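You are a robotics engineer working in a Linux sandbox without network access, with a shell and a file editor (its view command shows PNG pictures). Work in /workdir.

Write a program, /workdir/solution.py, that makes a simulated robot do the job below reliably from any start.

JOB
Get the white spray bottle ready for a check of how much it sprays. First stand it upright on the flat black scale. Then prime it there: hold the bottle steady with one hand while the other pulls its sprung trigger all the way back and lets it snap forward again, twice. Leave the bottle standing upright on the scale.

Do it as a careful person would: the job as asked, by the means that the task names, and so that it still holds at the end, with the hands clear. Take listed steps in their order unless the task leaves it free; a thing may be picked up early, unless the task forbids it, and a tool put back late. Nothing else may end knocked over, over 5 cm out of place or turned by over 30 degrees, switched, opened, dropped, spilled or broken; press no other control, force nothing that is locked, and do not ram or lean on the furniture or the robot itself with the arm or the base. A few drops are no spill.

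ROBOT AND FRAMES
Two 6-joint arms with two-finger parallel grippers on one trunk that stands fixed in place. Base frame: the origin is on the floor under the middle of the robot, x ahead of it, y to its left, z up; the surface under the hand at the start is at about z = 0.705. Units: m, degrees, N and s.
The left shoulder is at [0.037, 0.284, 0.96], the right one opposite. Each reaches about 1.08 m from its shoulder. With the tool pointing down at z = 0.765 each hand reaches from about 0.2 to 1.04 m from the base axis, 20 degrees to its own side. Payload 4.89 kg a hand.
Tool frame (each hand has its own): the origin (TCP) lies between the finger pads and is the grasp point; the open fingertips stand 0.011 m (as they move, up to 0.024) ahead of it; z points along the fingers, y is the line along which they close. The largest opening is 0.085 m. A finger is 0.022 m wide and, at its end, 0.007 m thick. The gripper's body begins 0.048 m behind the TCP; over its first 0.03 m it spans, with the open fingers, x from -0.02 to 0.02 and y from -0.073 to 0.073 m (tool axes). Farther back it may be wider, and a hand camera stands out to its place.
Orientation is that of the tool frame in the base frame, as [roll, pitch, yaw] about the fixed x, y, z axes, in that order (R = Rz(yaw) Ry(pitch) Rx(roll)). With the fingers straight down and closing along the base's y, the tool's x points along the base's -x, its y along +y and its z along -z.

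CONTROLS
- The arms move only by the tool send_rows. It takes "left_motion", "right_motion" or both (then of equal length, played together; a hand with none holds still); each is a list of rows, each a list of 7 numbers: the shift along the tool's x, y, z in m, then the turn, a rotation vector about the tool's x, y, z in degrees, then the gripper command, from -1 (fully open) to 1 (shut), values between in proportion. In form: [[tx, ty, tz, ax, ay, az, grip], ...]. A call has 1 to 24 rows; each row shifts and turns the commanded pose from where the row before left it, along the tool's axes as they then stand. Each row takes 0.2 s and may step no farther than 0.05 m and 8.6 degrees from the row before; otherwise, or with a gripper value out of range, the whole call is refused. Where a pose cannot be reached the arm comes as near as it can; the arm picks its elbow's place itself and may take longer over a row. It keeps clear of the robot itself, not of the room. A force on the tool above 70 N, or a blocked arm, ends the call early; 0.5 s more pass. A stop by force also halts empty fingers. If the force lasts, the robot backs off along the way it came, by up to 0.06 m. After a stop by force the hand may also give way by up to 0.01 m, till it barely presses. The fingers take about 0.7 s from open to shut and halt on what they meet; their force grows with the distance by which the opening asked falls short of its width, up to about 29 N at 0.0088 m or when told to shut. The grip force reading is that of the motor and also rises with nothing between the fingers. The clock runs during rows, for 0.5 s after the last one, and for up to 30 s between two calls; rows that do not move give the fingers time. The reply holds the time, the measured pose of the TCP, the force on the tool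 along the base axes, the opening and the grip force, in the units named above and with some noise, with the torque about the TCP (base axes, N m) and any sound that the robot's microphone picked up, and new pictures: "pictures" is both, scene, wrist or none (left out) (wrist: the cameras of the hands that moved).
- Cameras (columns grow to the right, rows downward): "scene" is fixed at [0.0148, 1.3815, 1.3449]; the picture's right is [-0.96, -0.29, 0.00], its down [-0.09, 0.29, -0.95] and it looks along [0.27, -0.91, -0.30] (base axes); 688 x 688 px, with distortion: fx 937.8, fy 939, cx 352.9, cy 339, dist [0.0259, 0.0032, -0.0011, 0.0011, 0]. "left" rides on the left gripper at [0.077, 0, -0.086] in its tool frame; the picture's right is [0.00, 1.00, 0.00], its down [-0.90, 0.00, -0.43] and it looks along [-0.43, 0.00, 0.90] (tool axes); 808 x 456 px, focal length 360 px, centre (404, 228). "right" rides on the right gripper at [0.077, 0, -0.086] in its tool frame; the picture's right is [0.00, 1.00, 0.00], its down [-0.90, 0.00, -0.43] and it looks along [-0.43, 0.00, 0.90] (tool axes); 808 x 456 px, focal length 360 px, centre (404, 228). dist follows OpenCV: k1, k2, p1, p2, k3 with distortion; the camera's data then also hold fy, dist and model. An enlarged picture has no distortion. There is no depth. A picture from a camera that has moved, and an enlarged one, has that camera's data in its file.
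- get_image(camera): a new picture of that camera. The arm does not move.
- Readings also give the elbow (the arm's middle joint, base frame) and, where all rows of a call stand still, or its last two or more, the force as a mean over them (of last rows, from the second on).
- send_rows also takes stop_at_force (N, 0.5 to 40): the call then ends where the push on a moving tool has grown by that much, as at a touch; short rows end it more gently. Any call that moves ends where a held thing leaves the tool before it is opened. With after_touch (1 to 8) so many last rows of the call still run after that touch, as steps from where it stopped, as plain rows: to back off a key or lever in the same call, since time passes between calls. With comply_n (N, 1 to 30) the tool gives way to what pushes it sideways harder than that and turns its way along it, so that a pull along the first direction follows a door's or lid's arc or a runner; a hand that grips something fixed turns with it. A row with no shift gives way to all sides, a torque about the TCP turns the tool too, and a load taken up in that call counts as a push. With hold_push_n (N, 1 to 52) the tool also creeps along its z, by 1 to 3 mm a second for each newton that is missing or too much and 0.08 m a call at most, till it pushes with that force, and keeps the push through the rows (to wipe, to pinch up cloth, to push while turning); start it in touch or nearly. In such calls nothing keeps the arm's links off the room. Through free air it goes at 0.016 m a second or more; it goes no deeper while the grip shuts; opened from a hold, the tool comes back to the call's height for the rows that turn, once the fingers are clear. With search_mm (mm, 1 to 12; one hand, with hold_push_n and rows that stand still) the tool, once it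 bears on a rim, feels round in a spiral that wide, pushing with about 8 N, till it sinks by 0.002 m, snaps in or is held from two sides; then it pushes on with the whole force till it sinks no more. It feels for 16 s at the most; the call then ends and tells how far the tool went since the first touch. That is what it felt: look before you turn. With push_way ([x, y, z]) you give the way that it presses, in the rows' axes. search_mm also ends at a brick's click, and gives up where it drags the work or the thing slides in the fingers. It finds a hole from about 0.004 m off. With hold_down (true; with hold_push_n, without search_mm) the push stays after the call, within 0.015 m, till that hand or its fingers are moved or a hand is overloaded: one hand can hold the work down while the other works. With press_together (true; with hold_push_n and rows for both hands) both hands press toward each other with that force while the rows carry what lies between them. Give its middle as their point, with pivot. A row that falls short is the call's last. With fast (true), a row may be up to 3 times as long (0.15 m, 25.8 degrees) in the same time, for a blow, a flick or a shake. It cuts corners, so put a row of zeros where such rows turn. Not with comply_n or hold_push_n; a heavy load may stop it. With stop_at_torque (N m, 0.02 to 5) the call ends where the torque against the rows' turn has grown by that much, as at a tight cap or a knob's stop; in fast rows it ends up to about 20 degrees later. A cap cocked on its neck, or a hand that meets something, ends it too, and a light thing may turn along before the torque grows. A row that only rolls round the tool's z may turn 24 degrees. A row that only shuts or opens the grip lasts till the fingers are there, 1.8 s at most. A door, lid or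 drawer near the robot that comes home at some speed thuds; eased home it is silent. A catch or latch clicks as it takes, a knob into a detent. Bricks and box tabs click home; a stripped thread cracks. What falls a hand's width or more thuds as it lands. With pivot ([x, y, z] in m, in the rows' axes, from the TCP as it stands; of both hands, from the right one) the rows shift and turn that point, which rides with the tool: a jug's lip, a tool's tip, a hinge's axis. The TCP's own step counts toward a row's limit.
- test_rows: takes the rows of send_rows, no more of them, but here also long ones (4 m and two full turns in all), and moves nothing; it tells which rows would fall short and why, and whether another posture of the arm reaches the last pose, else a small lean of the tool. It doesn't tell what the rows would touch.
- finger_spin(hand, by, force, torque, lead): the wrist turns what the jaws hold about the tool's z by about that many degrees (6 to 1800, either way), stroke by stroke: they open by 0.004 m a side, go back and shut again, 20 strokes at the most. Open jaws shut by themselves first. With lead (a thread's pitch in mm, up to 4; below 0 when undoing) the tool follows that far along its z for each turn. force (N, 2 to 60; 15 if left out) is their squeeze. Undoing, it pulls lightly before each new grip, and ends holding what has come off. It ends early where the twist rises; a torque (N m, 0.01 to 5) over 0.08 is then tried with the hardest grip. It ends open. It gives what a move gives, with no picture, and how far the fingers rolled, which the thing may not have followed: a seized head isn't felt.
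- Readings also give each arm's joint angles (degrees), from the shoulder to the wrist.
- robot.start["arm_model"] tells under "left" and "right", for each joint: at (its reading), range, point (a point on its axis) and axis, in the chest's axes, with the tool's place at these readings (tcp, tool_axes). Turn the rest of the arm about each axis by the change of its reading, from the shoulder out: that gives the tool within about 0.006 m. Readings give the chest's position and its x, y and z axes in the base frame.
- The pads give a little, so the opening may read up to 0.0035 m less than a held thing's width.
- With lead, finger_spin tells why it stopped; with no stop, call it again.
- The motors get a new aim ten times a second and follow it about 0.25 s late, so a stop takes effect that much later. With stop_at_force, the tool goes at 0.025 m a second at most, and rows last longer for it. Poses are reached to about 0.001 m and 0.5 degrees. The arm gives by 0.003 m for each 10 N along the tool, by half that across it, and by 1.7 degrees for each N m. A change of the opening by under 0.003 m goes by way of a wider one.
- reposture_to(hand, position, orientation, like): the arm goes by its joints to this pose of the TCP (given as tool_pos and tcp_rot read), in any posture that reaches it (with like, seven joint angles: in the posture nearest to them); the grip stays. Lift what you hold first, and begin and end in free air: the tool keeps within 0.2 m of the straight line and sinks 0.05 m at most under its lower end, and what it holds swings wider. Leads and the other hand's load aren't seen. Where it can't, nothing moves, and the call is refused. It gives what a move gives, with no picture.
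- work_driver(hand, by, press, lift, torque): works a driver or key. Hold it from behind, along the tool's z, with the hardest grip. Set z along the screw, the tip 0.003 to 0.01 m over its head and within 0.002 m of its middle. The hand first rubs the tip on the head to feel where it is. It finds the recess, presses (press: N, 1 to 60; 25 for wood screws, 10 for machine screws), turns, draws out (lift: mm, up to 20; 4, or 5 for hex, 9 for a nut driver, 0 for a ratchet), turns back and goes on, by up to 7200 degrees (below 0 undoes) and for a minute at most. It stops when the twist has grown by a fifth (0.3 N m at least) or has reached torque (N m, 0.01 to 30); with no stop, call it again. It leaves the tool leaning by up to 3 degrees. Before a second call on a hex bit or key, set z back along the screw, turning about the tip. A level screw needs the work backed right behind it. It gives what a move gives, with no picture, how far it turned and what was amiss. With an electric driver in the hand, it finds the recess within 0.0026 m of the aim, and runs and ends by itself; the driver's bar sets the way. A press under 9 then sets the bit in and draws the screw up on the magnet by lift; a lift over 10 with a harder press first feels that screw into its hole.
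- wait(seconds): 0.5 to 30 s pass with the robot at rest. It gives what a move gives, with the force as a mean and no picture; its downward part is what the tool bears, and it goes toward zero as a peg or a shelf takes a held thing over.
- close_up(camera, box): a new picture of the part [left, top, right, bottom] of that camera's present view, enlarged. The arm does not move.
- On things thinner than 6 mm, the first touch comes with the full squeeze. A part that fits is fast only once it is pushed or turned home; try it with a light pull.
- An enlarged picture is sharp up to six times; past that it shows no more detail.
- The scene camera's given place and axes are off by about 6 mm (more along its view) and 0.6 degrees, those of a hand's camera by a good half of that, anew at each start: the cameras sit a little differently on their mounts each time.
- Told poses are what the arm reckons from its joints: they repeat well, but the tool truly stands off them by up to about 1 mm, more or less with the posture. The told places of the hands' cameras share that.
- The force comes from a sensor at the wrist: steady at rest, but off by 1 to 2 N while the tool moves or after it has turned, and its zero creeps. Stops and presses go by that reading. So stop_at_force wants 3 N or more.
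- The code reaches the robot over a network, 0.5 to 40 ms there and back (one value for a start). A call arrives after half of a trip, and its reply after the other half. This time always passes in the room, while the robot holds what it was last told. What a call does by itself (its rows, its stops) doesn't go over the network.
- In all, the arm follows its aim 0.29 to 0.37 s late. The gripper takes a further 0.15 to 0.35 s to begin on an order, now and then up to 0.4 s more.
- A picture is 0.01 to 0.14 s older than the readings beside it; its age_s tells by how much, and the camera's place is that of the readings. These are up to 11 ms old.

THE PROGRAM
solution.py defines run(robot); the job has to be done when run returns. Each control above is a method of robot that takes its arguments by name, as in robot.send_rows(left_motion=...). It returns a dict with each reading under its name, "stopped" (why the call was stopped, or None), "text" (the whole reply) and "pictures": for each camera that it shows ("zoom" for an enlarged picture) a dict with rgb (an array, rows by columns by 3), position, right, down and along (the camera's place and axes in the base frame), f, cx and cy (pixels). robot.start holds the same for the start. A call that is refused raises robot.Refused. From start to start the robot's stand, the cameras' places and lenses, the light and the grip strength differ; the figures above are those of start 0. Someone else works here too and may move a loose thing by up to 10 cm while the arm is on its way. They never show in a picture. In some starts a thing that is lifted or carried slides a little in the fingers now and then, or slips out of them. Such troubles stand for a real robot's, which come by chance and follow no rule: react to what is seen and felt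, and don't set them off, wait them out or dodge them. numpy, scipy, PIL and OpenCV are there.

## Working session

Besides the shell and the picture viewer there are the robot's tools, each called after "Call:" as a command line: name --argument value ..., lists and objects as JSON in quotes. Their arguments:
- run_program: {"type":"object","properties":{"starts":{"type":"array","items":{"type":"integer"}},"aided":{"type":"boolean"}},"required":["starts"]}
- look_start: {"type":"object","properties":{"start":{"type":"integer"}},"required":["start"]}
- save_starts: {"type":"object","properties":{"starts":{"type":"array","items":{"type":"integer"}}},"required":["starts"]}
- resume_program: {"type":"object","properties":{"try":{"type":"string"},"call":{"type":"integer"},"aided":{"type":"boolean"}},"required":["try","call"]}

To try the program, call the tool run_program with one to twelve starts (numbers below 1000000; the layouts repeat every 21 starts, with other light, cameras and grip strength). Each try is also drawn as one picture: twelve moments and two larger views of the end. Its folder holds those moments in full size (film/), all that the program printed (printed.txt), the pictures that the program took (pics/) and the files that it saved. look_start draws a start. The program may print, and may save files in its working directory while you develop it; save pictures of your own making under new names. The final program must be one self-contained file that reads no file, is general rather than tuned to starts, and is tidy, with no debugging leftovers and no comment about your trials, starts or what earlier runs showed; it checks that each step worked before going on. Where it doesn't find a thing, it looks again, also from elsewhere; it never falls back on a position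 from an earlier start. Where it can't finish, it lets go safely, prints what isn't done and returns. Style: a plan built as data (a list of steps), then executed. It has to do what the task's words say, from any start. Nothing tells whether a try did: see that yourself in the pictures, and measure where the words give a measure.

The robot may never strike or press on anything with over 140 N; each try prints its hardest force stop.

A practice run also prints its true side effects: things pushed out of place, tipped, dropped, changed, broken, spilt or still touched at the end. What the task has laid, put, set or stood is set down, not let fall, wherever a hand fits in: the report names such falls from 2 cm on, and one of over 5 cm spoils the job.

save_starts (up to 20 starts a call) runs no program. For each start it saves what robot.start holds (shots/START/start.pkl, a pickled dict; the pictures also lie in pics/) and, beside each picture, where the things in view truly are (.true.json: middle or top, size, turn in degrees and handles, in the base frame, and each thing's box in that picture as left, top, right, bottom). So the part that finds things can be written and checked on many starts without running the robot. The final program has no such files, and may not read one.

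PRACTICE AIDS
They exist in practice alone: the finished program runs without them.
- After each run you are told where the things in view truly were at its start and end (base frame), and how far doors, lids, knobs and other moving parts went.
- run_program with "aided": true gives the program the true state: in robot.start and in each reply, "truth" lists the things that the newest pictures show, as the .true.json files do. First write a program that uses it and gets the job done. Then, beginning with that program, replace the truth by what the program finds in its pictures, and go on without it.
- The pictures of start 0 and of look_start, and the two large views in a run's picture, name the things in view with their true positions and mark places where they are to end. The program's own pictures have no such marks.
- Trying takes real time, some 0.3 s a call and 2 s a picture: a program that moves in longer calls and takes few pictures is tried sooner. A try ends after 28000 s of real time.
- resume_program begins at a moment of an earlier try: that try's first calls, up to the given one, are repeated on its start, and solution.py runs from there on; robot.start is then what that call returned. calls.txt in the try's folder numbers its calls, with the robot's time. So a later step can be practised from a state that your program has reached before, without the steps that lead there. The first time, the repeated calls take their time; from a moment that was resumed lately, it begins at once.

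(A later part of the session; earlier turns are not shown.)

View /tmp/m.png

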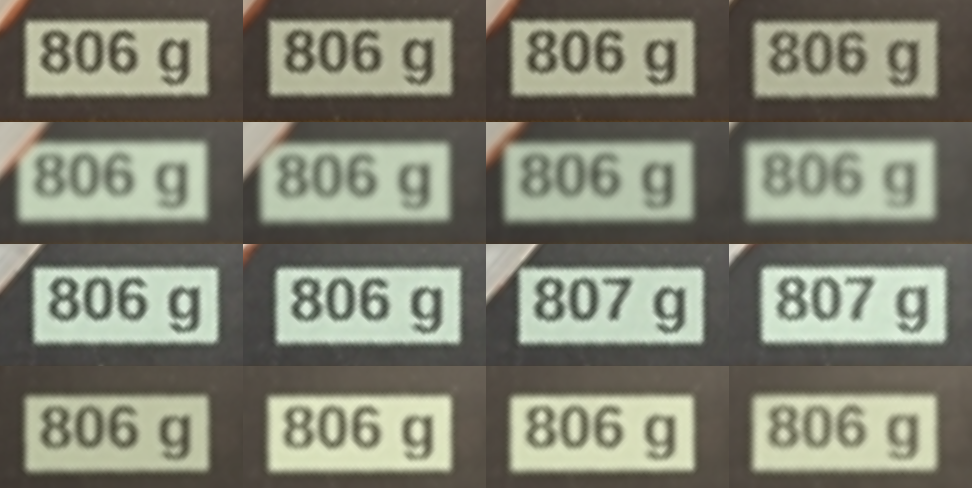

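```bash
cd /workdir && wc -l dev/main.py && cat dev/main.py
```

```text
736 dev/main.py
"""Stand the spray bottle on the scale and prime it there with two pulls of its trigger.

The left hand takes the bottle from above by its spray head, carries it and holds it steady.
The right hand watches from the side and pulls the trigger with its shut fingers.

Units are m, degrees and N; the shapes of things are written in mm.
A pose is [x, y, z, yaw, pitch, roll] in the base frame.
"""
from collections import namedtuple

import cv2
import numpy as np
from scipy.spatial import ConvexHull
from scipy.spatial.transform import Rotation

UP = np.array([0.0, 0.0, 1.0])
LEVEL = np.array([1.0, 1.0, 0.0])
TABLE = 0.705
RIGHT_SHOULDER = np.array([0.037, -0.284, 0.96])
FULL_OPENING = 0.085
SAG = 0.0003                    # the arm's give along the tool, per newton
TRAVEL_LEVEL = TABLE + 0.40     # empty hands pass over everything at this height
LOOKOUTS = [                    # the right hand's viewpoints: position, azimuth, dip
    ((0.47, -0.40, 1.10), 90, 55),
    ((0.56, -0.33, 1.18), 95, 65),
    ((0.42, -0.48, 1.16), 78, 55),
]

GRIP_HEIGHT = 0.253             # the bottle's origin: on its axis, in its head; x is the nozzle's way
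BOTTLE_WEIGHT = 8.0
HEAD_WIDTH = 0.024
FOOT_HALF = np.array([0.053, 0.029])
HOVER = 0.072                   # from this far above the grip the camera sees the whole head
BEFORE_TRIGGER = np.array([0.078, -0.005, -0.042])

SCALE_HEIGHT = 0.018            # the scale's origin: the middle of its top; x is toward the display
SCALE_HALF = np.array([0.110, 0.085])
PAN = np.array([-0.018, 0.0, 0.0])

LOW_CARRY = 0.012               # the foot's height over bare table, so that a slip is no fall
HIGH_CARRY = SCALE_HEIGHT + 0.008
MAX_ATTEMPTS = 8


class Setback(Exception):
    """A step did not have the result that it should have."""


# ---------------------------------------------------------------- geometry

def wrap(angle):
    return (angle + 180) % 360 - 180


def ramp(value, zero, one):
    return np.clip((value - zero) / (one - zero), 0, 1)


def heading(yaw):
    return np.array([np.cos(np.radians(yaw)), np.sin(np.radians(yaw)), 0.0])


def pointing(azimuth, dip=90):
    """The tool orientation with the fingers along azimuth, dipped below level, closing level."""
    return Rotation.from_euler("ZY", [azimuth, 90 + dip], degrees=True)


def place(poses, points):
    """A thing's own points in the base frame, for one pose or many."""
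    poses = np.asarray(poses, float)
    turn = Rotation.from_euler("ZYX", poses[..., 3:], degrees=True).as_matrix()
    return np.atleast_2d(points) @ np.swapaxes(turn, -1, -2) + poses[..., None, :3]


def relative(pose, point):
    """A point of the base frame in a thing's own frame."""
    return Rotation.from_euler("ZYX", pose[3:], degrees=True).inv().apply(point - pose[:3])


def tilt(pose):
    return np.hypot(pose[4], pose[5])


def grid(xs, ys, zs):
    return np.stack(np.meshgrid(xs, ys, zs), -1).reshape(-1, 3)


def loft(sections, squareness=2.0):
    """Points of a round body with the sections (height, half length, half width)."""
    angle = np.linspace(0, 2 * np.pi, 24, endpoint=False)
    x, y = (np.sign(v) * np.abs(v) ** (2 / squareness) for v in (np.cos(angle), np.sin(angle)))
    return np.vstack([np.column_stack([a * x, b * y, np.full_like(x, z)]) for z, a, b in sections])


def slab(profile, half_width, bevel):
    """Points of a flat, bevelled body with the side view profile (x, z)."""
    outer = np.array(profile, float)
    middle, half = (outer.max(0) + outer.min(0)) / 2, np.ptp(outer, axis=0) / 2
    inner = middle + (outer - middle) * (1 - bevel / half)
    layers = ((outer, half_width - bevel), (inner, half_width))
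    return [(x, side * y, z) for points, y in layers for x, z in points for side in (-1, 1)]


def plate(half_size, radius, heights):
    """Points of a plate with round corners."""
    x, y = half_size - radius
    corner = loft([(z, radius, radius) for z in heights])
    return np.vstack([corner + middle for middle in grid((-x, x), (-y, y), 0)])


# ---------------------------------------------------------------- seeing

class View:
    """One picture: where points of the room lie in it, and what colours and edges it shows."""

    def __init__(self, picture):
        rgb = picture["rgb"]
        lens = np.array([[picture["f"], 0, picture["cx"]],
                         [0, picture.get("fy", picture["f"]), picture["cy"]],
                         [0, 0, 1]], float)
        if picture.get("dist") is not None:
            rgb = cv2.undistort(rgb, lens, np.array(picture["dist"]))
        self.eye = np.array(picture["position"])
        self.matrix = lens @ np.array([picture["right"], picture["down"], picture["along"]])
        self.rgb = cv2.GaussianBlur(rgb.astype(np.float32), (0, 0), 0.8)
        self.clear = np.ones(rgb.shape[:2], np.float32)
        self._colours = {}
        self._edges = {}

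    def mask_fingers(self, tool, opening):
        """Leave out what the camera's own hand covers."""
        gap = opening / 2 + 0.004
        corners = place(tool, [(0.012, -gap, 0.024), (0.012, gap, 0.024), (0.015, 0, -0.048)])
        (left, tips), (right, _), (_, palm) = self.project(corners).astype(int)
        self.clear[tips:, :left] = self.clear[tips:, right:] = self.clear[palm:] = 0

    def project(self, points):
        rays = (points - self.eye) @ self.matrix.T
        return (rays[..., :2] / np.maximum(rays[..., 2:], 1e-3) - 0.5).astype(np.float32)

    def read(self, image, points):
        """The values of image where the points appear; zero outside the picture."""
        pixels = self.project(points)
        values = cv2.remap(image, pixels.reshape(-1, pixels.shape[-2], 2), None, cv2.INTER_LINEAR)
        return values.reshape(pixels.shape[:-1] + image.shape[2:])

    def colour(self, name):
        """How far each pixel has that colour, 0 to 1, judged against the table's wood."""
        if not self._colours:
            red, green, blue = cv2.split(self.rgb)
            warmth = (red - blue) / (red + 8)
            hue = (green - blue) / np.maximum(red - blue, 8)
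            wood = ((warmth > 0.55) & (hue > 0.25))[::4, ::4]
            if wood.any():
                red, warmth, hue = (v / np.median(v[::4, ::4][wood]) for v in (red, warmth, hue))
            warm = ramp(warmth, 0.65, 0.85) * self.clear
            grey = ramp(warmth, 0.85, 0.65) * ramp(warmth, -0.9, -0.5) * self.clear
            self._colours = {"wood": warm * ramp(hue, 0.72, 0.82),
                             "orange": warm * ramp(hue, 0.85, 0.72) * ramp(hue, 0.22, 0.35),
                             "pale": grey * ramp(red, 0.25, 0.5),
                             "dark": grey * ramp(red, 0.75, 0.55),
                             "clutter": ramp(warmth, 0.6, 0.4) * ramp(red, 0.95, 0.85) * self.clear}
        return self._colours[name]

    def edges(self, blur):
        """Each pixel's edge as a vector: its length is the strength, its angle twice the normal's."""
        if not self._edges:
            mix = np.array([[0.33, 0.33, 0.33], [1.0, 0.0, -1.0], [1.5, -1.5, 0.0]])
            tone = cv2.transform(np.log(self.rgb + 20), mix)
            dx, dy = (cv2.Sobel(tone, -1, *order, scale=1 / 8) for order in ((1, 0), (0, 1)))
            xx, yy, xy = (cv2.transform(v, np.ones((1, 3))) for v in (dx * dx, dy * dy, dx * dy))
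            size = np.sqrt(xx + yy)[..., None] + 1e-6
            self._edges[0] = cv2.merge([xx - yy, 2 * xy]) / (size * (size + 0.06))
        if blur not in self._edges:
            self._edges[blur] = cv2.GaussianBlur(self._edges[0], (0, 0), blur)
        return self._edges[blur]


Match = namedtuple("Match", "pose outline colours")


class Shape:
    """A thing made of convex parts, with marks: groups of points that show a known colour."""

    def __init__(self, parts, marks, origin_height, supports):
        self.parts = [ConvexHull(np.array(points) / 1000 - origin_height * UP) for points in parts.values()]
        self.marks = [(name, np.array(points) / 1000 - origin_height * UP) for name, points in marks]
        self.levels = np.add(supports, origin_height)

    def hides(self, points, eye, but=None):
        """Which points lie in or behind a part; all in the thing's own frame."""
        hidden = np.zeros(len(points), bool)
        for part in self.parts:
            if part is not but:
                normals, offsets = part.equations[:, :3], part.equations[:, 3]
                rate = (eye - points) @ normals.T
                cut = -(points @ normals.T + offsets) / np.where(rate == 0, 1e-12, rate)
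                hidden |= np.where(rate < 0, cut, 0).max(1) < np.where(rate >= 0, cut, 1).min(1)
        return hidden

    def outline(self, view, pose):
        """The visible points of the parts' outlines, and the edge vector expected at each."""
        eye = relative(pose, view.eye)
        points, angles = [], []
        for part in self.parts:
            pixels = view.project(place(pose, part.points))
            loop = cv2.convexHull(pixels, returnPoints=False).ravel()
            loop = np.append(loop, loop[0])
            du, dv = np.diff(pixels[loop], axis=0).T
            length = np.append(0, np.cumsum(np.hypot(du, dv)))
            along = np.linspace(0, length[-1], int(np.clip(length[-1] / 4, 4, 120)), endpoint=False)
            rim = np.column_stack([np.interp(along, length, axis) for axis in part.points[loop].T])
            seen = ~self.hides(rim, eye, but=part) & (view.read(view.clear, place(pose, rim)) > 0.5)
            points.append(rim[seen])
            angles.append(2 * np.arctan2(du, -dv)[np.searchsorted(length, along[seen], "right") - 1])
        angles = np.concatenate(angles)
        return np.vstack(points), np.column_stack([np.cos(angles), np.sin(angles)])

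    def likeness(self, view, pose, shifts):
        """How well the marks' colours agree with the picture, for each shift of the pose."""
        return np.mean([view.read(view.colour(name), place(pose, points) + shifts[:, None]).mean(1)
                        for name, points in self.marks], axis=0)

    def fit(self, view, guess, spread):
        """Lay the outline on the picture's edges, by trying ever closer poses around the best ones.

        Of poses that fit about equally well, the one nearer to the guess wins.
        """
        def doubt(poses):
            return 0.003 * np.square((poses - guess) / np.maximum(spread, 1e-3)).sum(-1)

        random = np.random.default_rng(0)
        pose, scatter = np.array(guess, float), np.diag(np.square(spread))
        for turn in range(9):
            if turn % 3 == 0:
                points, expected = self.outline(view, pose)
                if len(points) < 30:
                    return Match(pose, 0.0, 0.0)
            poses = random.multivariate_normal(pose, scatter, 200)
            placed = place(poses, points)
            blur = np.clip(np.median(view.project(placed[:20]).std(0)) / 2, 1, 8)
            edges = view.read(view.edges(2 ** round(np.log2(blur))), placed)
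            scores = (edges * expected).sum(2).mean(1) - doubt(poses)
            offsets = poses[np.argsort(scores)[-20:]] - pose
            scatter = 0.3 * scatter + 0.7 * offsets.T @ offsets / len(offsets)
            pose = pose + offsets.mean(0)
        outline = (view.read(view.edges(1), place(pose, points)) * expected).sum(1).mean() - doubt(pose)
        return Match(pose, outline, self.likeness(view, pose, np.zeros((1, 3)))[0])

    def search(self, view, spots, yaws, spread):
        """The best fit from those upright poses, among spots and yaws, whose colours agree most."""
        likeness = np.array([self.likeness(view, [0, 0, 0, yaw, 0, 0], spots) for yaw in yaws])
        matches = []
        for _ in range(6):
            i, k = np.unravel_index(likeness.argmax(), likeness.shape)
            matches.append(self.fit(view, [*spots[k], yaws[i], 0, 0], spread))
            nearby = np.linalg.norm(spots - spots[k], axis=1) < 2.1 * spread[0]
            likeness[np.ix_(abs(wrap(yaws - yaws[i])) < 40, nearby)] = 0
        return max(matches, key=lambda match: match.outline * match.colours)

    def find(self, view, height_spread=0.0):
        """The thing's pose anywhere on the table, from a side view; None if it isn't there."""
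        spots = grid(np.arange(0.25, 0.95, 0.008), np.arange(-0.5, 0.55, 0.008), self.levels)
        match = self.search(view, spots, np.arange(-180, 180, 15), [0.008, 0.008, height_spread, 10, 0, 0])
        return match.pose if match.outline > 0.33 and match.colours > 0.65 else None


BOTTLE = Shape(
    parts={
        "body": loft([(0, 48, 25), (5, 52.5, 28.5), (90, 52.7, 29), (100, 52, 28), (110, 48.5, 25.5),
                      (130, 38, 21), (150, 27, 19.5), (170, 17.5, 17), (184, 13, 13)], squareness=2.4),
        "neck": loft([(170, 13.9, 13.9), (210, 13.9, 13.9)]),
        "collar": loft([(206, 16.6, 16.6), (226, 16.6, 16.6)]),
        "stem": loft([(220, 11, 11), (242, 11, 11)]),
< truncated lines 291-438 >
...         if self.scale is not None and self.bottle is not None:
                return
        raise Setback("no scale is to be seen" if self.scale is None else "no upright bottle is to be seen")

    def see_scale(self):
        """Look for the scale anew; tell whether it is still where it was."""
        for view in self.side_views():
            match = SCALE.fit(view, self.scale, [0.004, 0.004, 0, 2, 0, 0])
            pose = match.pose if match.outline > 0.45 and match.colours > 0.75 else SCALE.find(view)
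            if pose is not None:
                before, self.scale = self.pan(), pose
                return np.linalg.norm(self.pan() - before) < 0.012
        raise Setback("the scale is no longer to be seen")

    def see_from_above(self):
        """Find the standing bottle under the hovering left hand."""
        reach = np.arange(-0.044, 0.045, 0.004)
        spots = grid(self.bottle[0] + reach, self.bottle[1] + reach, self.standing_level())
        yaws = self.bottle[3] + np.arange(-30, 31, 6)
        match = BOTTLE.search(self.left.look(), spots, yaws, [0.004, 0.004, 0.005, 5, 0, 0])
        if match.outline < 0.36 or match.colours < 0.4:
            raise Setback("the bottle does not stand under the hand")
        self.note_standing(match.pose)

    def see_between_fingers(self):
        expected = self.bottle + self.camera_error
        match = BOTTLE.fit(self.left.look(), expected, [0.003, 0.003, 0.003, 2, 0, 0])
        if match.outline < 0.38 or np.linalg.norm((match.pose - expected)[:3]) > 0.008:
            raise Setback("the bottle's head is not between the fingers")
        self.note_standing(match.pose)

    def note_standing(self, seen):
        """A standing bottle's height is known, which tells how far the camera is off in height."""
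        self.bottle = seen.copy()
        self.bottle[2] = self.standing_level()
        self.camera_error = seen - self.bottle

    def see_in_hand(self):
        """Find how the bottle sits in the left hand's fingers; give the view that shows it."""
        view = self.left.look()
        matches = []
        for slide in (0, 0.008, 0.016, 0.026):
            guess = self.camera_error + [*self.left.position - slide * UP, self.left.azimuth, 0, 0]
            play, lean = 0.002 + slide / 6, 1.5 + 40 * slide
            matches.append(BOTTLE.fit(view, guess, [play, play, 0.003, 1, lean, lean]))
        match = max(matches, key=lambda match: match.outline)
        if match.outline < 0.22 or self.left.opening < HEAD_WIDTH - 0.006:
            raise Setback("the bottle is no longer in the fingers")
        self.bottle = match.pose - self.camera_error
        return view

    def cluttered(self, view, position, yaw):
        """Whether something lies on the table where the bottle's foot is about to go."""
        covered = np.zeros_like(view.clear)
        for part in BOTTLE.parts:
            pixels = view.project(place(self.bottle + self.camera_error, part.points))
            cv2.fillConvexPoly(covered, cv2.convexHull(pixels).astype(np.int32), 1)
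        clutter = view.colour("clutter") * (1 - cv2.dilate(covered, np.ones((13, 13), np.uint8)))
        foot = loft([(0, *(FOOT_HALF + margin)) for margin in (-0.01, 0.0, 0.008)])
        return view.read(clutter, place([*position[:2], TABLE + 0.008, yaw, 0, 0], foot)).sum() > 2

    def on_pan(self):
        return np.linalg.norm((self.bottle[:3] - self.pan())[:2]) < 0.025

    # ---- taking and carrying the bottle

    def hover(self):
        for level in (TRAVEL_LEVEL, self.standing_level() + HOVER):
            self.left.go(np.array([*self.bottle[:2], level]), pointing(self.bottle[3]))
        self.see_from_above()
        self.placed = self.on_pan()

    def take_head(self):
        self.left.go(self.bottle[:3] + 0.04 * UP, pointing(self.bottle[3]), step=0.015)
        self.left.go(self.bottle[:3], pointing(self.bottle[3]), step=0.01, stop_at_force=4)
        self.see_between_fingers()
        if np.linalg.norm(self.bottle[:3] - self.left.position) > 0.002:
            self.left.go(self.bottle[:3], pointing(self.bottle[3]), step=0.005)
        self.grip()

    def grip(self):
        self.empty_force = self.left.force[2]
        self.left.set_opening(0)
        if abs(self.left.opening - HEAD_WIDTH) > 0.005:
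            raise Setback("the fingers did not close on the bottle's head")
        self.holding = True

    def load(self):
        return self.empty_force - self.left.force[2]

    def slide(self):
        """How far the head has slid along the pads."""
        offset, across = self.bottle[:3] - self.left.position, heading(self.left.azimuth + 90)
        return offset - (offset @ across) * across

    def has_slipped(self):
        return np.linalg.norm(self.slide()) > 0.006 or tilt(self.bottle) > 3 or self.load() < BOTTLE_WEIGHT / 2

    def lower(self):
        """Let the bottle down until what is under it bears its weight."""
        for _ in range(3):
            if self.load() > BOTTLE_WEIGHT / 2:
                self.left.shift(-0.04 * UP, step=0.003, stop_at_force=5)
            self.left.shift(-(self.load() + 1) * SAG * UP)
            self.lifted = self.load() > BOTTLE_WEIGHT / 2
            if not self.lifted:
                return

    def rest_bottle(self):
        self.lower()
        if self.lifted:
            raise Setback("nothing takes the bottle's weight")

    def regrip(self):
        """Rest the bottle and take its head anew; the barely loosened fingers keep it from tipping."""
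        for _ in range(2):
            if tilt(self.bottle) > 2:
                foot = place(self.bottle, -GRIP_HEIGHT * UP)[0]
                self.left.shift((foot - self.bottle[:3]) * LEVEL, step=0.004)
                self.see_in_hand()
        self.rest_bottle()
        self.left.set_opening(HEAD_WIDTH + 0.008)
        for _ in range(3):
            self.see_in_hand()
            if np.linalg.norm(self.slide()) < 0.003:
                break
            self.left.shift(self.slide(), pointing(self.left.azimuth), step=0.005, stop_at_force=6)
        self.grip()

    def carry_to(self, spot, yaw, height, leg):
        """Carry the bottle to spot in short legs, checking after each move how it hangs."""
        for _ in range(80):
            view = self.see_in_hand()
            lift = TABLE + height + GRIP_HEIGHT - self.bottle[2]
            way, swing = (spot - self.left.position) * LEVEL, wrap(yaw - self.left.azimuth)
            way /= max(1, np.ceil(np.linalg.norm(way) / leg))
            next_yaw = self.left.azimuth + np.clip(swing, -48, 48)
            if not self.lifted:
                self.left.shift((max(lift, 0.008) + BOTTLE_WEIGHT * SAG) * UP, step=0.008)
                self.lifted = True
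            elif self.has_slipped():
                self.regrip()
            elif lift > 0.0025:
                self.left.shift(lift * UP, step=0.008)
            elif np.linalg.norm(way) < 0.004 and abs(swing) < 2:
                return
            elif height < HIGH_CARRY and self.cluttered(view, self.left.position + way, next_yaw):
                height = HIGH_CARRY
            else:
                self.left.shift(way, pointing(next_yaw), step=0.005, stop_at_force=4)
        raise Setback("the bottle keeps slipping or catching")

    def carry_to_scale(self):
        """Bring the bottle over the pan, broadside across the scale's nearest edge.

        If it slips onto that edge, it can only lean toward a finger, which holds it up.
        """
        self.see_scale()
        for _ in range(4):
            sides = [(self.scale[3] + 90 * k, SCALE_HALF[k % 2]) for k in (1, 2, 3)]
            out, half = min(sides, key=lambda side: heading(side[0]) @ self.scale[:3])
            edge, apart = self.scale[:3] + half * heading(out), (FOOT_HALF[1] + 0.024) * heading(out)
            broadside = min((out - 90, out + 90), key=lambda yaw: abs(wrap(yaw - self.priming_yaw())))
            if self.beyond_edge() > 0:
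                self.carry_to(edge + apart, broadside, LOW_CARRY, leg=0.065)
                if not self.see_scale():
                    continue
                self.carry_to(edge - apart, broadside, HIGH_CARRY, leg=0.029)
            self.carry_to(self.pan(), self.priming_yaw(), HIGH_CARRY, leg=0.045)
            if self.see_scale():
                return
        raise Setback("the scale does not stay in its place")

    def set_down(self):
        self.rest_bottle()
        self.see_in_hand()
        if abs(self.bottle[2] - (TABLE + SCALE_HEIGHT + GRIP_HEIGHT)) > 0.009 or tilt(self.bottle) > 5:
            raise Setback("the bottle does not rest flat on the pan")

    def check_placed(self):
        self.see_from_above()
        self.placed = self.on_pan()
        if not self.placed:
            raise Setback("the bottle stands off the middle of the pan")

    def let_stand(self):
        """Let go of the bottle and see that it stands on the pan by itself."""
        self.left.set_opening(FULL_OPENING)
        self.holding = False
        self.left.go(self.left.position + HOVER * UP, step=0.02)
        self.check_placed()

    # ---- priming

    def hold_steady(self):
        """Grip the head and press the bottle lightly onto the pan."""
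        self.take_head()
        self.left.shift(-3 * SAG * UP)

    def reach_trigger(self):
        azimuth = self.bottle[3] + 90
        self.at_trigger = True
        self.right.set_opening(0)
        self.right.go(self.by_trigger(back=0.14, up=0.04), pointing(azimuth, 25))
        self.right.go(self.by_trigger(back=0.045), pointing(azimuth, 12), step=0.025)
        self.right.go(self.by_trigger(), pointing(azimuth, 12), step=0.01, stop_at_force=6)

    def pull_trigger(self):
        """Pull through the spring's soft stroke until the force rises steeply at the trigger's stop."""
        if abs(self.left.opening - HEAD_WIDTH) > 0.005:
            raise Setback("the bottle is not held")
        ahead = heading(self.bottle[3])
        self.right.go(self.by_trigger(), step=0.01, rest=3)
        free = self.right.force @ ahead
        if self.right.shift(-0.032 * ahead, step=0.002, stop_at_force=3):
            raise Setback("the fingers did not meet the trigger")
        touch = (self.right.position - self.left.position) @ ahead
        self.right.shift(-0.015 * ahead, step=0.004, rest=3)
        for _ in range(10):
            before = self.right.force @ ahead - free
            self.right.shift(-0.003 * ahead, rest=3)
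            force = self.right.force @ ahead - free
            if force > 20 or (before > 8 and force > before + 3):
                break
        else:
            raise Setback("the trigger did not come to its stop")
        if touch - (self.right.position - self.left.position) @ ahead < 0.01:
            raise Setback("something stopped the fingers short of the trigger's stroke")
        self.pulls += 1

    def release_trigger(self):
        """Whip the fingers away from the trigger and see that it has sprung forward."""
        self.right.shift(self.by_trigger() + 0.025 * heading(self.bottle[3]) - self.right.position,
                         step=0.1, fast=True)
        for _ in range(3):
            view = self.right.look(masked=False)
            seen = BOTTLE.fit(view, self.bottle, [0.004, 0.004, 0.004, 0, 0, 0]).pose
            forward, back = (view.read(view.colour("orange"), place(seen, grid(xs, 0, (-0.046, -0.043)))).mean()
                             for xs in ((0.039, 0.042), (0.024, 0.027)))
            if forward > back:
                self.snaps += 1
                return
            self.right.shift(-0.01 * heading(self.bottle[3]))
        raise Setback("the trigger has not sprung forward")

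    def leave_trigger(self):
        self.right.shift(-0.12 * heading(self.right.azimuth) + 0.02 * UP, step=0.025)
        self.go_to_lookout(*LOOKOUTS[0])
        self.right.set_opening(FULL_OPENING)
        self.at_trigger = False

    # ---- ending

    def stand_back(self):
        self.left.rise()
        if min(np.linalg.norm(hand.position - self.bottle[:3]) for hand in (self.left, self.right)) < 0.1:
            raise Setback("a hand is still near the bottle")
        self.see_scale()
        self.check_placed()

    def clear_hands(self):
        """Take both hands away, after standing the bottle on a flat place if it is held."""
        if self.at_trigger:
            self.right.shift(0.04 * heading(self.bottle[3]))
            self.leave_trigger()
        if self.holding and self.left.opening > HEAD_WIDTH / 2:
            if abs(self.beyond_edge()) < FOOT_HALF[1] + 0.01:
                self.left.set_opening(0)
                self.left.shift(HIGH_CARRY * UP, step=0.008)
                self.left.shift((self.pan() - self.left.position) * LEVEL, step=0.005, stop_at_force=4)
            self.lower()
        self.left.set_opening(FULL_OPENING)
        self.holding = self.lifted = False
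        self.left.rise()


# ---------------------------------------------------------------- the plan

Step = namedtuple("Step", "words action needed", defaults=[lambda job: True])

PLAN = [
    Step("find the bottle and the scale", Job.find_things),
    Step("look at the bottle from above", Job.hover),
    Step("take it by its head", Job.take_head, lambda job: not job.placed),
    Step("carry it over the scale", Job.carry_to_scale, lambda job: not job.placed),
    Step("set it down on the pan", Job.set_down, lambda job: not job.placed),
    Step("let it stand", Job.let_stand, lambda job: not job.placed),
    Step("hold it steady", Job.hold_steady, lambda job: job.snaps < 2),
    Step("bring the other hand to the trigger", Job.reach_trigger, lambda job: job.snaps < 2),
    Step("pull the trigger all the way back", Job.pull_trigger, lambda job: job.pulls < 1),
    Step("let it snap forward", Job.release_trigger, lambda job: job.snaps < 1),
    Step("pull the trigger a second time", Job.pull_trigger, lambda job: job.pulls < 2),
    Step("let it snap forward a second time", Job.release_trigger, lambda job: job.snaps < 2),
    Step("take the hand from the trigger", Job.leave_trigger, lambda job: job.at_trigger),
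    Step("let go of the bottle", Job.let_stand, lambda job: job.holding),
    Step("see it upright on the scale, with both hands clear", Job.stand_back),
]


def run(robot):
    """Work through the plan. After a setback, let go, look again and do what is still needed."""
    job = Job(robot)
    for _ in range(MAX_ATTEMPTS):
        try:
            for step in PLAN:
                if step.needed(job):
                    step.action(job)
        except (Setback, robot.Refused) as trouble:
            print(f"Could not {step.words}: {trouble}.")
            job.clear_hands()
        else:
            print("Done: the bottle stands on the scale and is primed with two pulls.")
            return
    left_over = [later.words for later in PLAN[PLAN.index(step):] if later.needed(job)]
    print("Not done: " + "; ".join(left_over) + ".")
```

```bash
cd /workdir && cat dev/debug.py && cat dev/stress.py && cat dev/sm.py && cat dev/ed.py && ls
```

```text
# ==== dev logging (never part of the final file)
import time as _t
_LOG=open('log.txt','w')
def _log(*a): print(*a,file=_LOG,flush=True)
_mm=lambda p:[int(round(v*1000)) for v in p]
def _truth(r):
    o=''
    for t in r.get('truth') or []:
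        if t['name']=='spray bottle': o+=f" | b{_mm(np.subtract(t['centre'],[0,0,.84]))} y{t['yaw']:.0f} t{t['tilt']}"
        if t['name']=='spray bottle trigger' and t['now']>0.05: o+=f" TRIG {t['now']}"
    return o
_send=Hand.send
def _s(self,rows,**k):
    ok=_send(self,rows,**k); r=self.readings
    extra=[l[:60] for l in r['text'].split('\n') if not l.startswith(('left_','right_','chest','time','left joints','right joints','stopped'))]
    _log(f"{r['time']} {self.side[0]} {_mm(self.position)} az{self.azimuth:.0f} F{self.force.round(1).tolist()} o{self.opening*1000:.1f}", (r['stopped'] or '').replace('the force on the tool changed by as much as was asked','FORCE').split(';')[0][11:90], *extra, _truth(r))
    return ok
Hand.send=_s
_fit=Shape.fit; _best=[]
def _f(self,*a):
    m=_fit(self,*a); _best.append((self is BOTTLE,m)); return m
Shape.fit=_f
def _wrapm(name):
    f=getattr(Job,name)
    def g(self,*a,**k):
        _best.clear(); r=None
        try:
            r=f(self,*a,**k); return r
        finally:
            o=''
            for kind in (True,False):
                ms=[m for b,m in _best if b==kind]
                if ms:
                    m=max(ms,key=lambda m:m.outline*(1 if name=='see_in_hand' else m.colours))
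                    o+=f" {'B' if kind else 'S'}{_mm(m.pose[:3])} {m.pose[3:].round(1).tolist()} q{m.outline:.2f} c{m.colours:.2f}"
            if name=='see_in_hand': o+=f" slide{_mm(self.bottle[:3]-self.left.position)} foot{(self.bottle[2]-.958)*1000:.0f} load{self.load():.1f}"
            if name!='cluttered' or r: _log('   ',name,o, r if name in('cluttered','see_scale') else '')
    setattr(Job,name,g)
for _n in ('find_things','see_scale','see_from_above','see_between_fingers','see_in_hand','cluttered'): _wrapm(_n)
_rg=Job.regrip
def _r(self): _log('  REGRIP'); _rg(self)
Job.regrip=_r
def _mk(s):
    def act(job):
        _log('##',s.words); getattr(job,s.action.__name__)()
    return s._replace(action=act)
PLAN=[_mk(s) for s in PLAN]

# ==== practice harness: emulated troubles
_run=run; _FULL=list(PLAN)
def run(robot):
    global PLAN
    rng=np.random.default_rng(int(robot.start['left_tool_pos'][0]*1e4)); U=rng.uniform
    S=dict(at=[],mode='',tilt=0,job=None,stale=None,regrips=0,b=None)
    init=Job.__init__
    def ji(self,robot):
        init(self,robot)
        if S['job']: self.left.readings.update(S['job'].left.readings)
        S['job']=self
    Job.__init__=ji
    send=Hand.send
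    class Proxy:
        start=robot.start; Refused=robot.Refused; loose=None
        def get_image(s,**k): return robot.get_image(**k)
        def send_rows(s,**k):
            if s.loose is not None:
                for row in k['left_motion'][s.loose:s.loose+4]: row[6]=1-2*S['open']/0.085
                s.loose=None
            r=robot.send_rows(**k)
            for t in r.get('truth') or []:
                if t['name']=='spray bottle': S['tilt']=max(S['tilt'],t['tilt']); S['b']=t
            return r
    px=Proxy()
    def hs(self,rows,**k):
        j=S['job']
        if self.side=='left' and j.lifted and k.get('stop_at_force')==4 and S['at']:
            x=self.position[0]-edge+0.029; dx=self.turn.apply(rows[0][:3])[0]
            if x+dx*len(rows)>S['at'][0]:
                i=int(max(0,(S['at'].pop(0)-x)/max(dx,1e-4)))
                if S['mode']=='mid':
                    _log('  INJECT mid'); px.loose=max(0,i-2); return send(self,rows,**k)
                if i: send(self,rows[:i])
                _log('  INJECT between'); c=self.command; self.command=1-2*S['open']/0.085; send(self,[[0]*6]); self.command=c; send(self,[[0]*6])
        return send(self,rows,**k)
    Hand.send=hs
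    find=Job.find_things
    def jf(self):
        find(self)
        if S['stale'] is not None:
            getattr(self,S['stale'][0])[:2]+=S['stale'][1]; S['stale']=None
    jf.__name__='find_things'; Job.find_things=jf
    rg=Job.regrip
    def jr(self): S['regrips']+=1; rg(self)
    Job.regrip=jr
    pan=np.array([t for t in robot.start['truth'] if t['name']=='kitchen scale pan'][0]['top']); edge=pan[0]-0.092
    for n in range(7):
        at=sorted(U(-0.03,0.045,rng.integers(1,3)).round(3).tolist()); mode=['mid','between'][n%2]
        d=heading(U(-180,180))[:2]*U(0.02,0.1)
        stale=[None,('bottle',d),('scale',d*[0.4,1])][n%3]
        S.update(at=list(at),mode=mode,tilt=0,regrips=0,stale=stale,open=[0.028,0.028,0.034][rng.integers(3)])
        _log('#### CASE',n,at,mode,stale)
        PLAN=_FULL[:6]; _run(px)
        print(n,at,mode,S['open'],stale and (stale[0],_mm(stale[1])),'regrips',S['regrips'],'maxtilt',S['tilt'],'off',_mm(np.subtract(S['b']['centre'],pan)[:2]))
        if S['b']['tilt']>10: return
        S['at']=[]; j=S['job']; _log('#### back')
        j.take_head()
        j.carry_to(pan-[0.04,0,0],-90,HIGH_CARRY,0.1); j.carry_to(pan-[0.16,0,0],-90,HIGH_CARRY,0.04)
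        j.carry_to(pan-[0.197+U(-0.025,0.04),0.235+U(-0.1,0.1),0],-90,LOW_CARRY,0.11); j.carry_to(j.left.position,U(-50,50),LOW_CARRY,0.1)
        j.clear_hands()
import sys,re,glob,numpy as np
for d in sorted(glob.glob(f'/workdir/runs/{sys.argv[1]}_*'),key=lambda s:int(s.split('start')[1])):
    L=open(d+'/log.txt').read().split('\n')
    def q(k): 
        v=[(float(a),float(b)) for l in L if k in l for a,b in re.findall(r'q([-\d.]+) c([\d.]+)',l)]
        return '%.2f/%.2f'%tuple(np.min(v,0)) if v else '-'
    sl=[re.search(r'slide(\[.*?\]) foot(-?\d+)',L[i-1]) for i,l in enumerate(L) if 'REGRIP' in l]
    pulls=[]
    for i,l in enumerate(L):
        if l.startswith('## let it snap'):
            F=[np.hypot(*eval(re.search(r'F(\[.*?\])',x)[1])[:2]) for x in L[i-3:i]]; pulls.append('/'.join('%.1f'%f for f in F))
    print(d.split('_')[-1],'find',q('find_things'),'scale',q('see_scale'),'above',q('from_above'),'btw',q('between')[:4],'hand',q('in_hand')[:4],'regrips',[m[1].replace(', ',' ')+m[2] for m in sl],'clut',sum('cluttered' in l for l in L),'clicks',sum('click' in l for l in L),pulls,'restarts',sum('## find' in l for l in L)-1,{h for l in L for h in re.findall(r'heard: (?!click)\w+|out of reach',l)} or '')
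def edit(*pairs,path='/workdir/dev/main.py'):
    s=open(path).read()
    for a,b in zip(pairs[::2],pairs[1::2]):
        assert s.count(a)==1,(s.count(a),a)
        s=s.replace(a,b)
    open(path,'w').write(s)
dev
lst.py
pics
runs
shots
solution.py
start0
```

```bash
cd /workdir && sed -n 285,442p dev/main.py; cat dev/main.py dev/debug.py > solution.py
```

```text
SCALE = Shape(
    parts={"case": plate(1000 * SCALE_HALF, radius=20, heights=(4, 18))},
    marks=[("dark", grid((-75, -25, 25, 60), (-70, -25, 25, 70), 18)),
           ("dark", grid((-95, 95), (-68, -42, 42, 68), 18)),
           ("pale", grid(86, (-22, -15, 15, 22), 18)),
           ("wood", np.vstack([grid((-128, 128), (-50, 0, 50), 9), grid((-70, 0, 70), (-108, 108), 9)]))],
    origin_height=SCALE_HEIGHT, supports=[TABLE])


# ---------------------------------------------------------------- moving

class Hand:
    """One arm with its gripper and camera. Both hands share the dict of the newest readings."""

    def __init__(self, robot, side, readings):
        self.robot, self.side, self.readings = robot, side, readings
        self.command = -1.0

    @property
    def position(self):
        return np.array(self.readings[f"{self.side}_tool_pos"])

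    @property
    def turn(self):
        return Rotation.from_euler("xyz", self.readings[f"{self.side}_tcp_rot"], degrees=True)

    @property
    def azimuth(self):
        x, y, _ = self.turn.apply([0, 1, 0])
        return np.degrees(np.arctan2(-x, y))

    @property
    def opening(self):
        return self.readings[f"{self.side}_opening"]

    @property
    def force(self):
        mean = self.readings.get(f"{self.side}_mean force")
        return np.array(self.readings[f"{self.side}_contact_force"] if mean is None else mean)

    def send(self, rows, **options):
        """Play the rows with the present grip; tell whether they ran to their end."""
        motion = [[*map(float, row), self.command] for row in rows]
        reply = self.robot.send_rows(**{f"{self.side}_motion": motion}, **options)
        self.readings.update(reply)
        return reply["stopped"] is None

    def shift(self, offset, turn=None, step=0.04, rest=0, **options):
        """Move straight by offset, turning to the orientation turn, and stand for rest rows."""
        swing = np.zeros(3) if turn is None else (self.turn.inv() * turn).as_rotvec()
        count = max(np.linalg.norm(offset) / step, np.degrees(np.linalg.norm(swing)) / 8)
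        count = int(np.clip(np.ceil(count), 1, 24 - rest))
        turns = self.turn * Rotation.from_rotvec(np.outer(np.arange(count) / count, swing))
        rows = [[*way, *np.degrees(swing / count)] for way in turns.inv().apply(offset / count)]
        return self.send(rows + [[0] * 6] * rest, **options)

    def go(self, position, turn=None, **options):
        """Move straight to a pose that has to be reached."""
        ended = self.shift(position - self.position, turn, **options)
        if not ended or np.linalg.norm(position - self.position) > 0.006:
            raise Setback(f"the {self.side} hand did not get to {np.round(position, 3)}")

    def rise(self):
        if self.position[2] < TRAVEL_LEVEL - 0.01:
            self.shift((TRAVEL_LEVEL - self.position[2]) * UP, step=0.025)

    def set_opening(self, opening):
        self.command = 1 - 2 * opening / FULL_OPENING
        self.send([[0] * 6] * 3)

    def look(self, masked=True):
        view = View(self.robot.get_image(camera=self.side)["pictures"][self.side])
        if masked:
            view.mask_fingers([*self.position, *self.readings[f"{self.side}_tcp_rot"][::-1]], self.opening)
        return view


# ---------------------------------------------------------------- the job

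class Job:
    """What is known about the bottle and the scale, and the actions that the plan is made of."""

    def __init__(self, robot):
        readings = dict(robot.start)
        self.robot = robot
        self.left, self.right = Hand(robot, "left", readings), Hand(robot, "right", readings)
        self.bottle = self.scale = None     # their poses as last seen
        self.camera_error = np.zeros(6)     # what the left camera adds to the bottle's pose
        self.empty_force = 0.0              # the upward force on the left hand with nothing in it
        self.holding = self.lifted = self.placed = self.at_trigger = False
        self.pulls = self.snaps = 0

    # ---- places

    def pan(self):
        return place(self.scale, PAN)[0]

    def beyond_edge(self):
        """How far the bottle's axis is outside the scale's edge; below zero over the scale."""
        return (abs(relative(self.scale, self.bottle[:3])[:2]) - SCALE_HALF).max()

    def standing_level(self):
        return TABLE + GRIP_HEIGHT + (SCALE_HEIGHT if self.beyond_edge() < 0 else 0)

    def priming_yaw(self):
        """The nozzle's way at which the right arm comes at the trigger from the side."""
        x, y, _ = self.pan() - RIGHT_SHOULDER
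        return np.degrees(np.arctan2(y, x)) - 80

    def by_trigger(self, back=0.0, up=0.0):
        return place(self.bottle, BEFORE_TRIGGER + [0, -back, up])[0]

    # ---- looking

    def go_to_lookout(self, position, azimuth, dip):
        if np.linalg.norm(position - self.right.position) > 0.01:
            self.right.rise()
            self.right.shift(position - self.right.position, pointing(azimuth, dip))

    def side_views(self):
        """Views of the table from one place after another, for as long as more are wanted."""
        for lookout in LOOKOUTS:
            self.go_to_lookout(*lookout)
            yield self.right.look()
        yield View(self.robot.get_image(camera="scene")["pictures"]["scene"])

    def find_things(self):
        self.left.rise()
        self.bottle = self.scale = None
        self.placed = False
        for view in self.side_views():
            if self.scale is None:
                self.scale = SCALE.find(view)
            if self.bottle is None:
                self.bottle = BOTTLE.find(view, height_spread=0.003)
            if self.scale is not None and self.bottle is not None:
                return
        raise Setback("no scale is to be seen" if self.scale is None else "no upright bottle is to be seen")

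    def see_scale(self):
        """Look for the scale anew; tell whether it is still where it was."""
        for view in self.side_views():
            match = SCALE.fit(view, self.scale, [0.004, 0.004, 0, 2, 0, 0])
            pose = match.pose if match.outline > 0.45 and match.colours > 0.75 else SCALE.find(view)
            if pose is not None:
                before, self.scale = self.pan(), pose
                return np.linalg.norm(self.pan() - before) < 0.012
        raise Setback("the scale is no longer to be seen")

    def see_from_above(self):
        """Find the standing bottle under the hovering left hand."""
        reach = np.arange(-0.044, 0.045, 0.004)
        spots = grid(self.bottle[0] + reach, self.bottle[1] + reach, self.standing_level())
        yaws = self.bottle[3] + np.arange(-30, 31, 6)
        match = BOTTLE.search(self.left.look(), spots, yaws, [0.004, 0.004, 0.005, 5, 0, 0])
        if match.outline < 0.36 or match.colours < 0.4:
```

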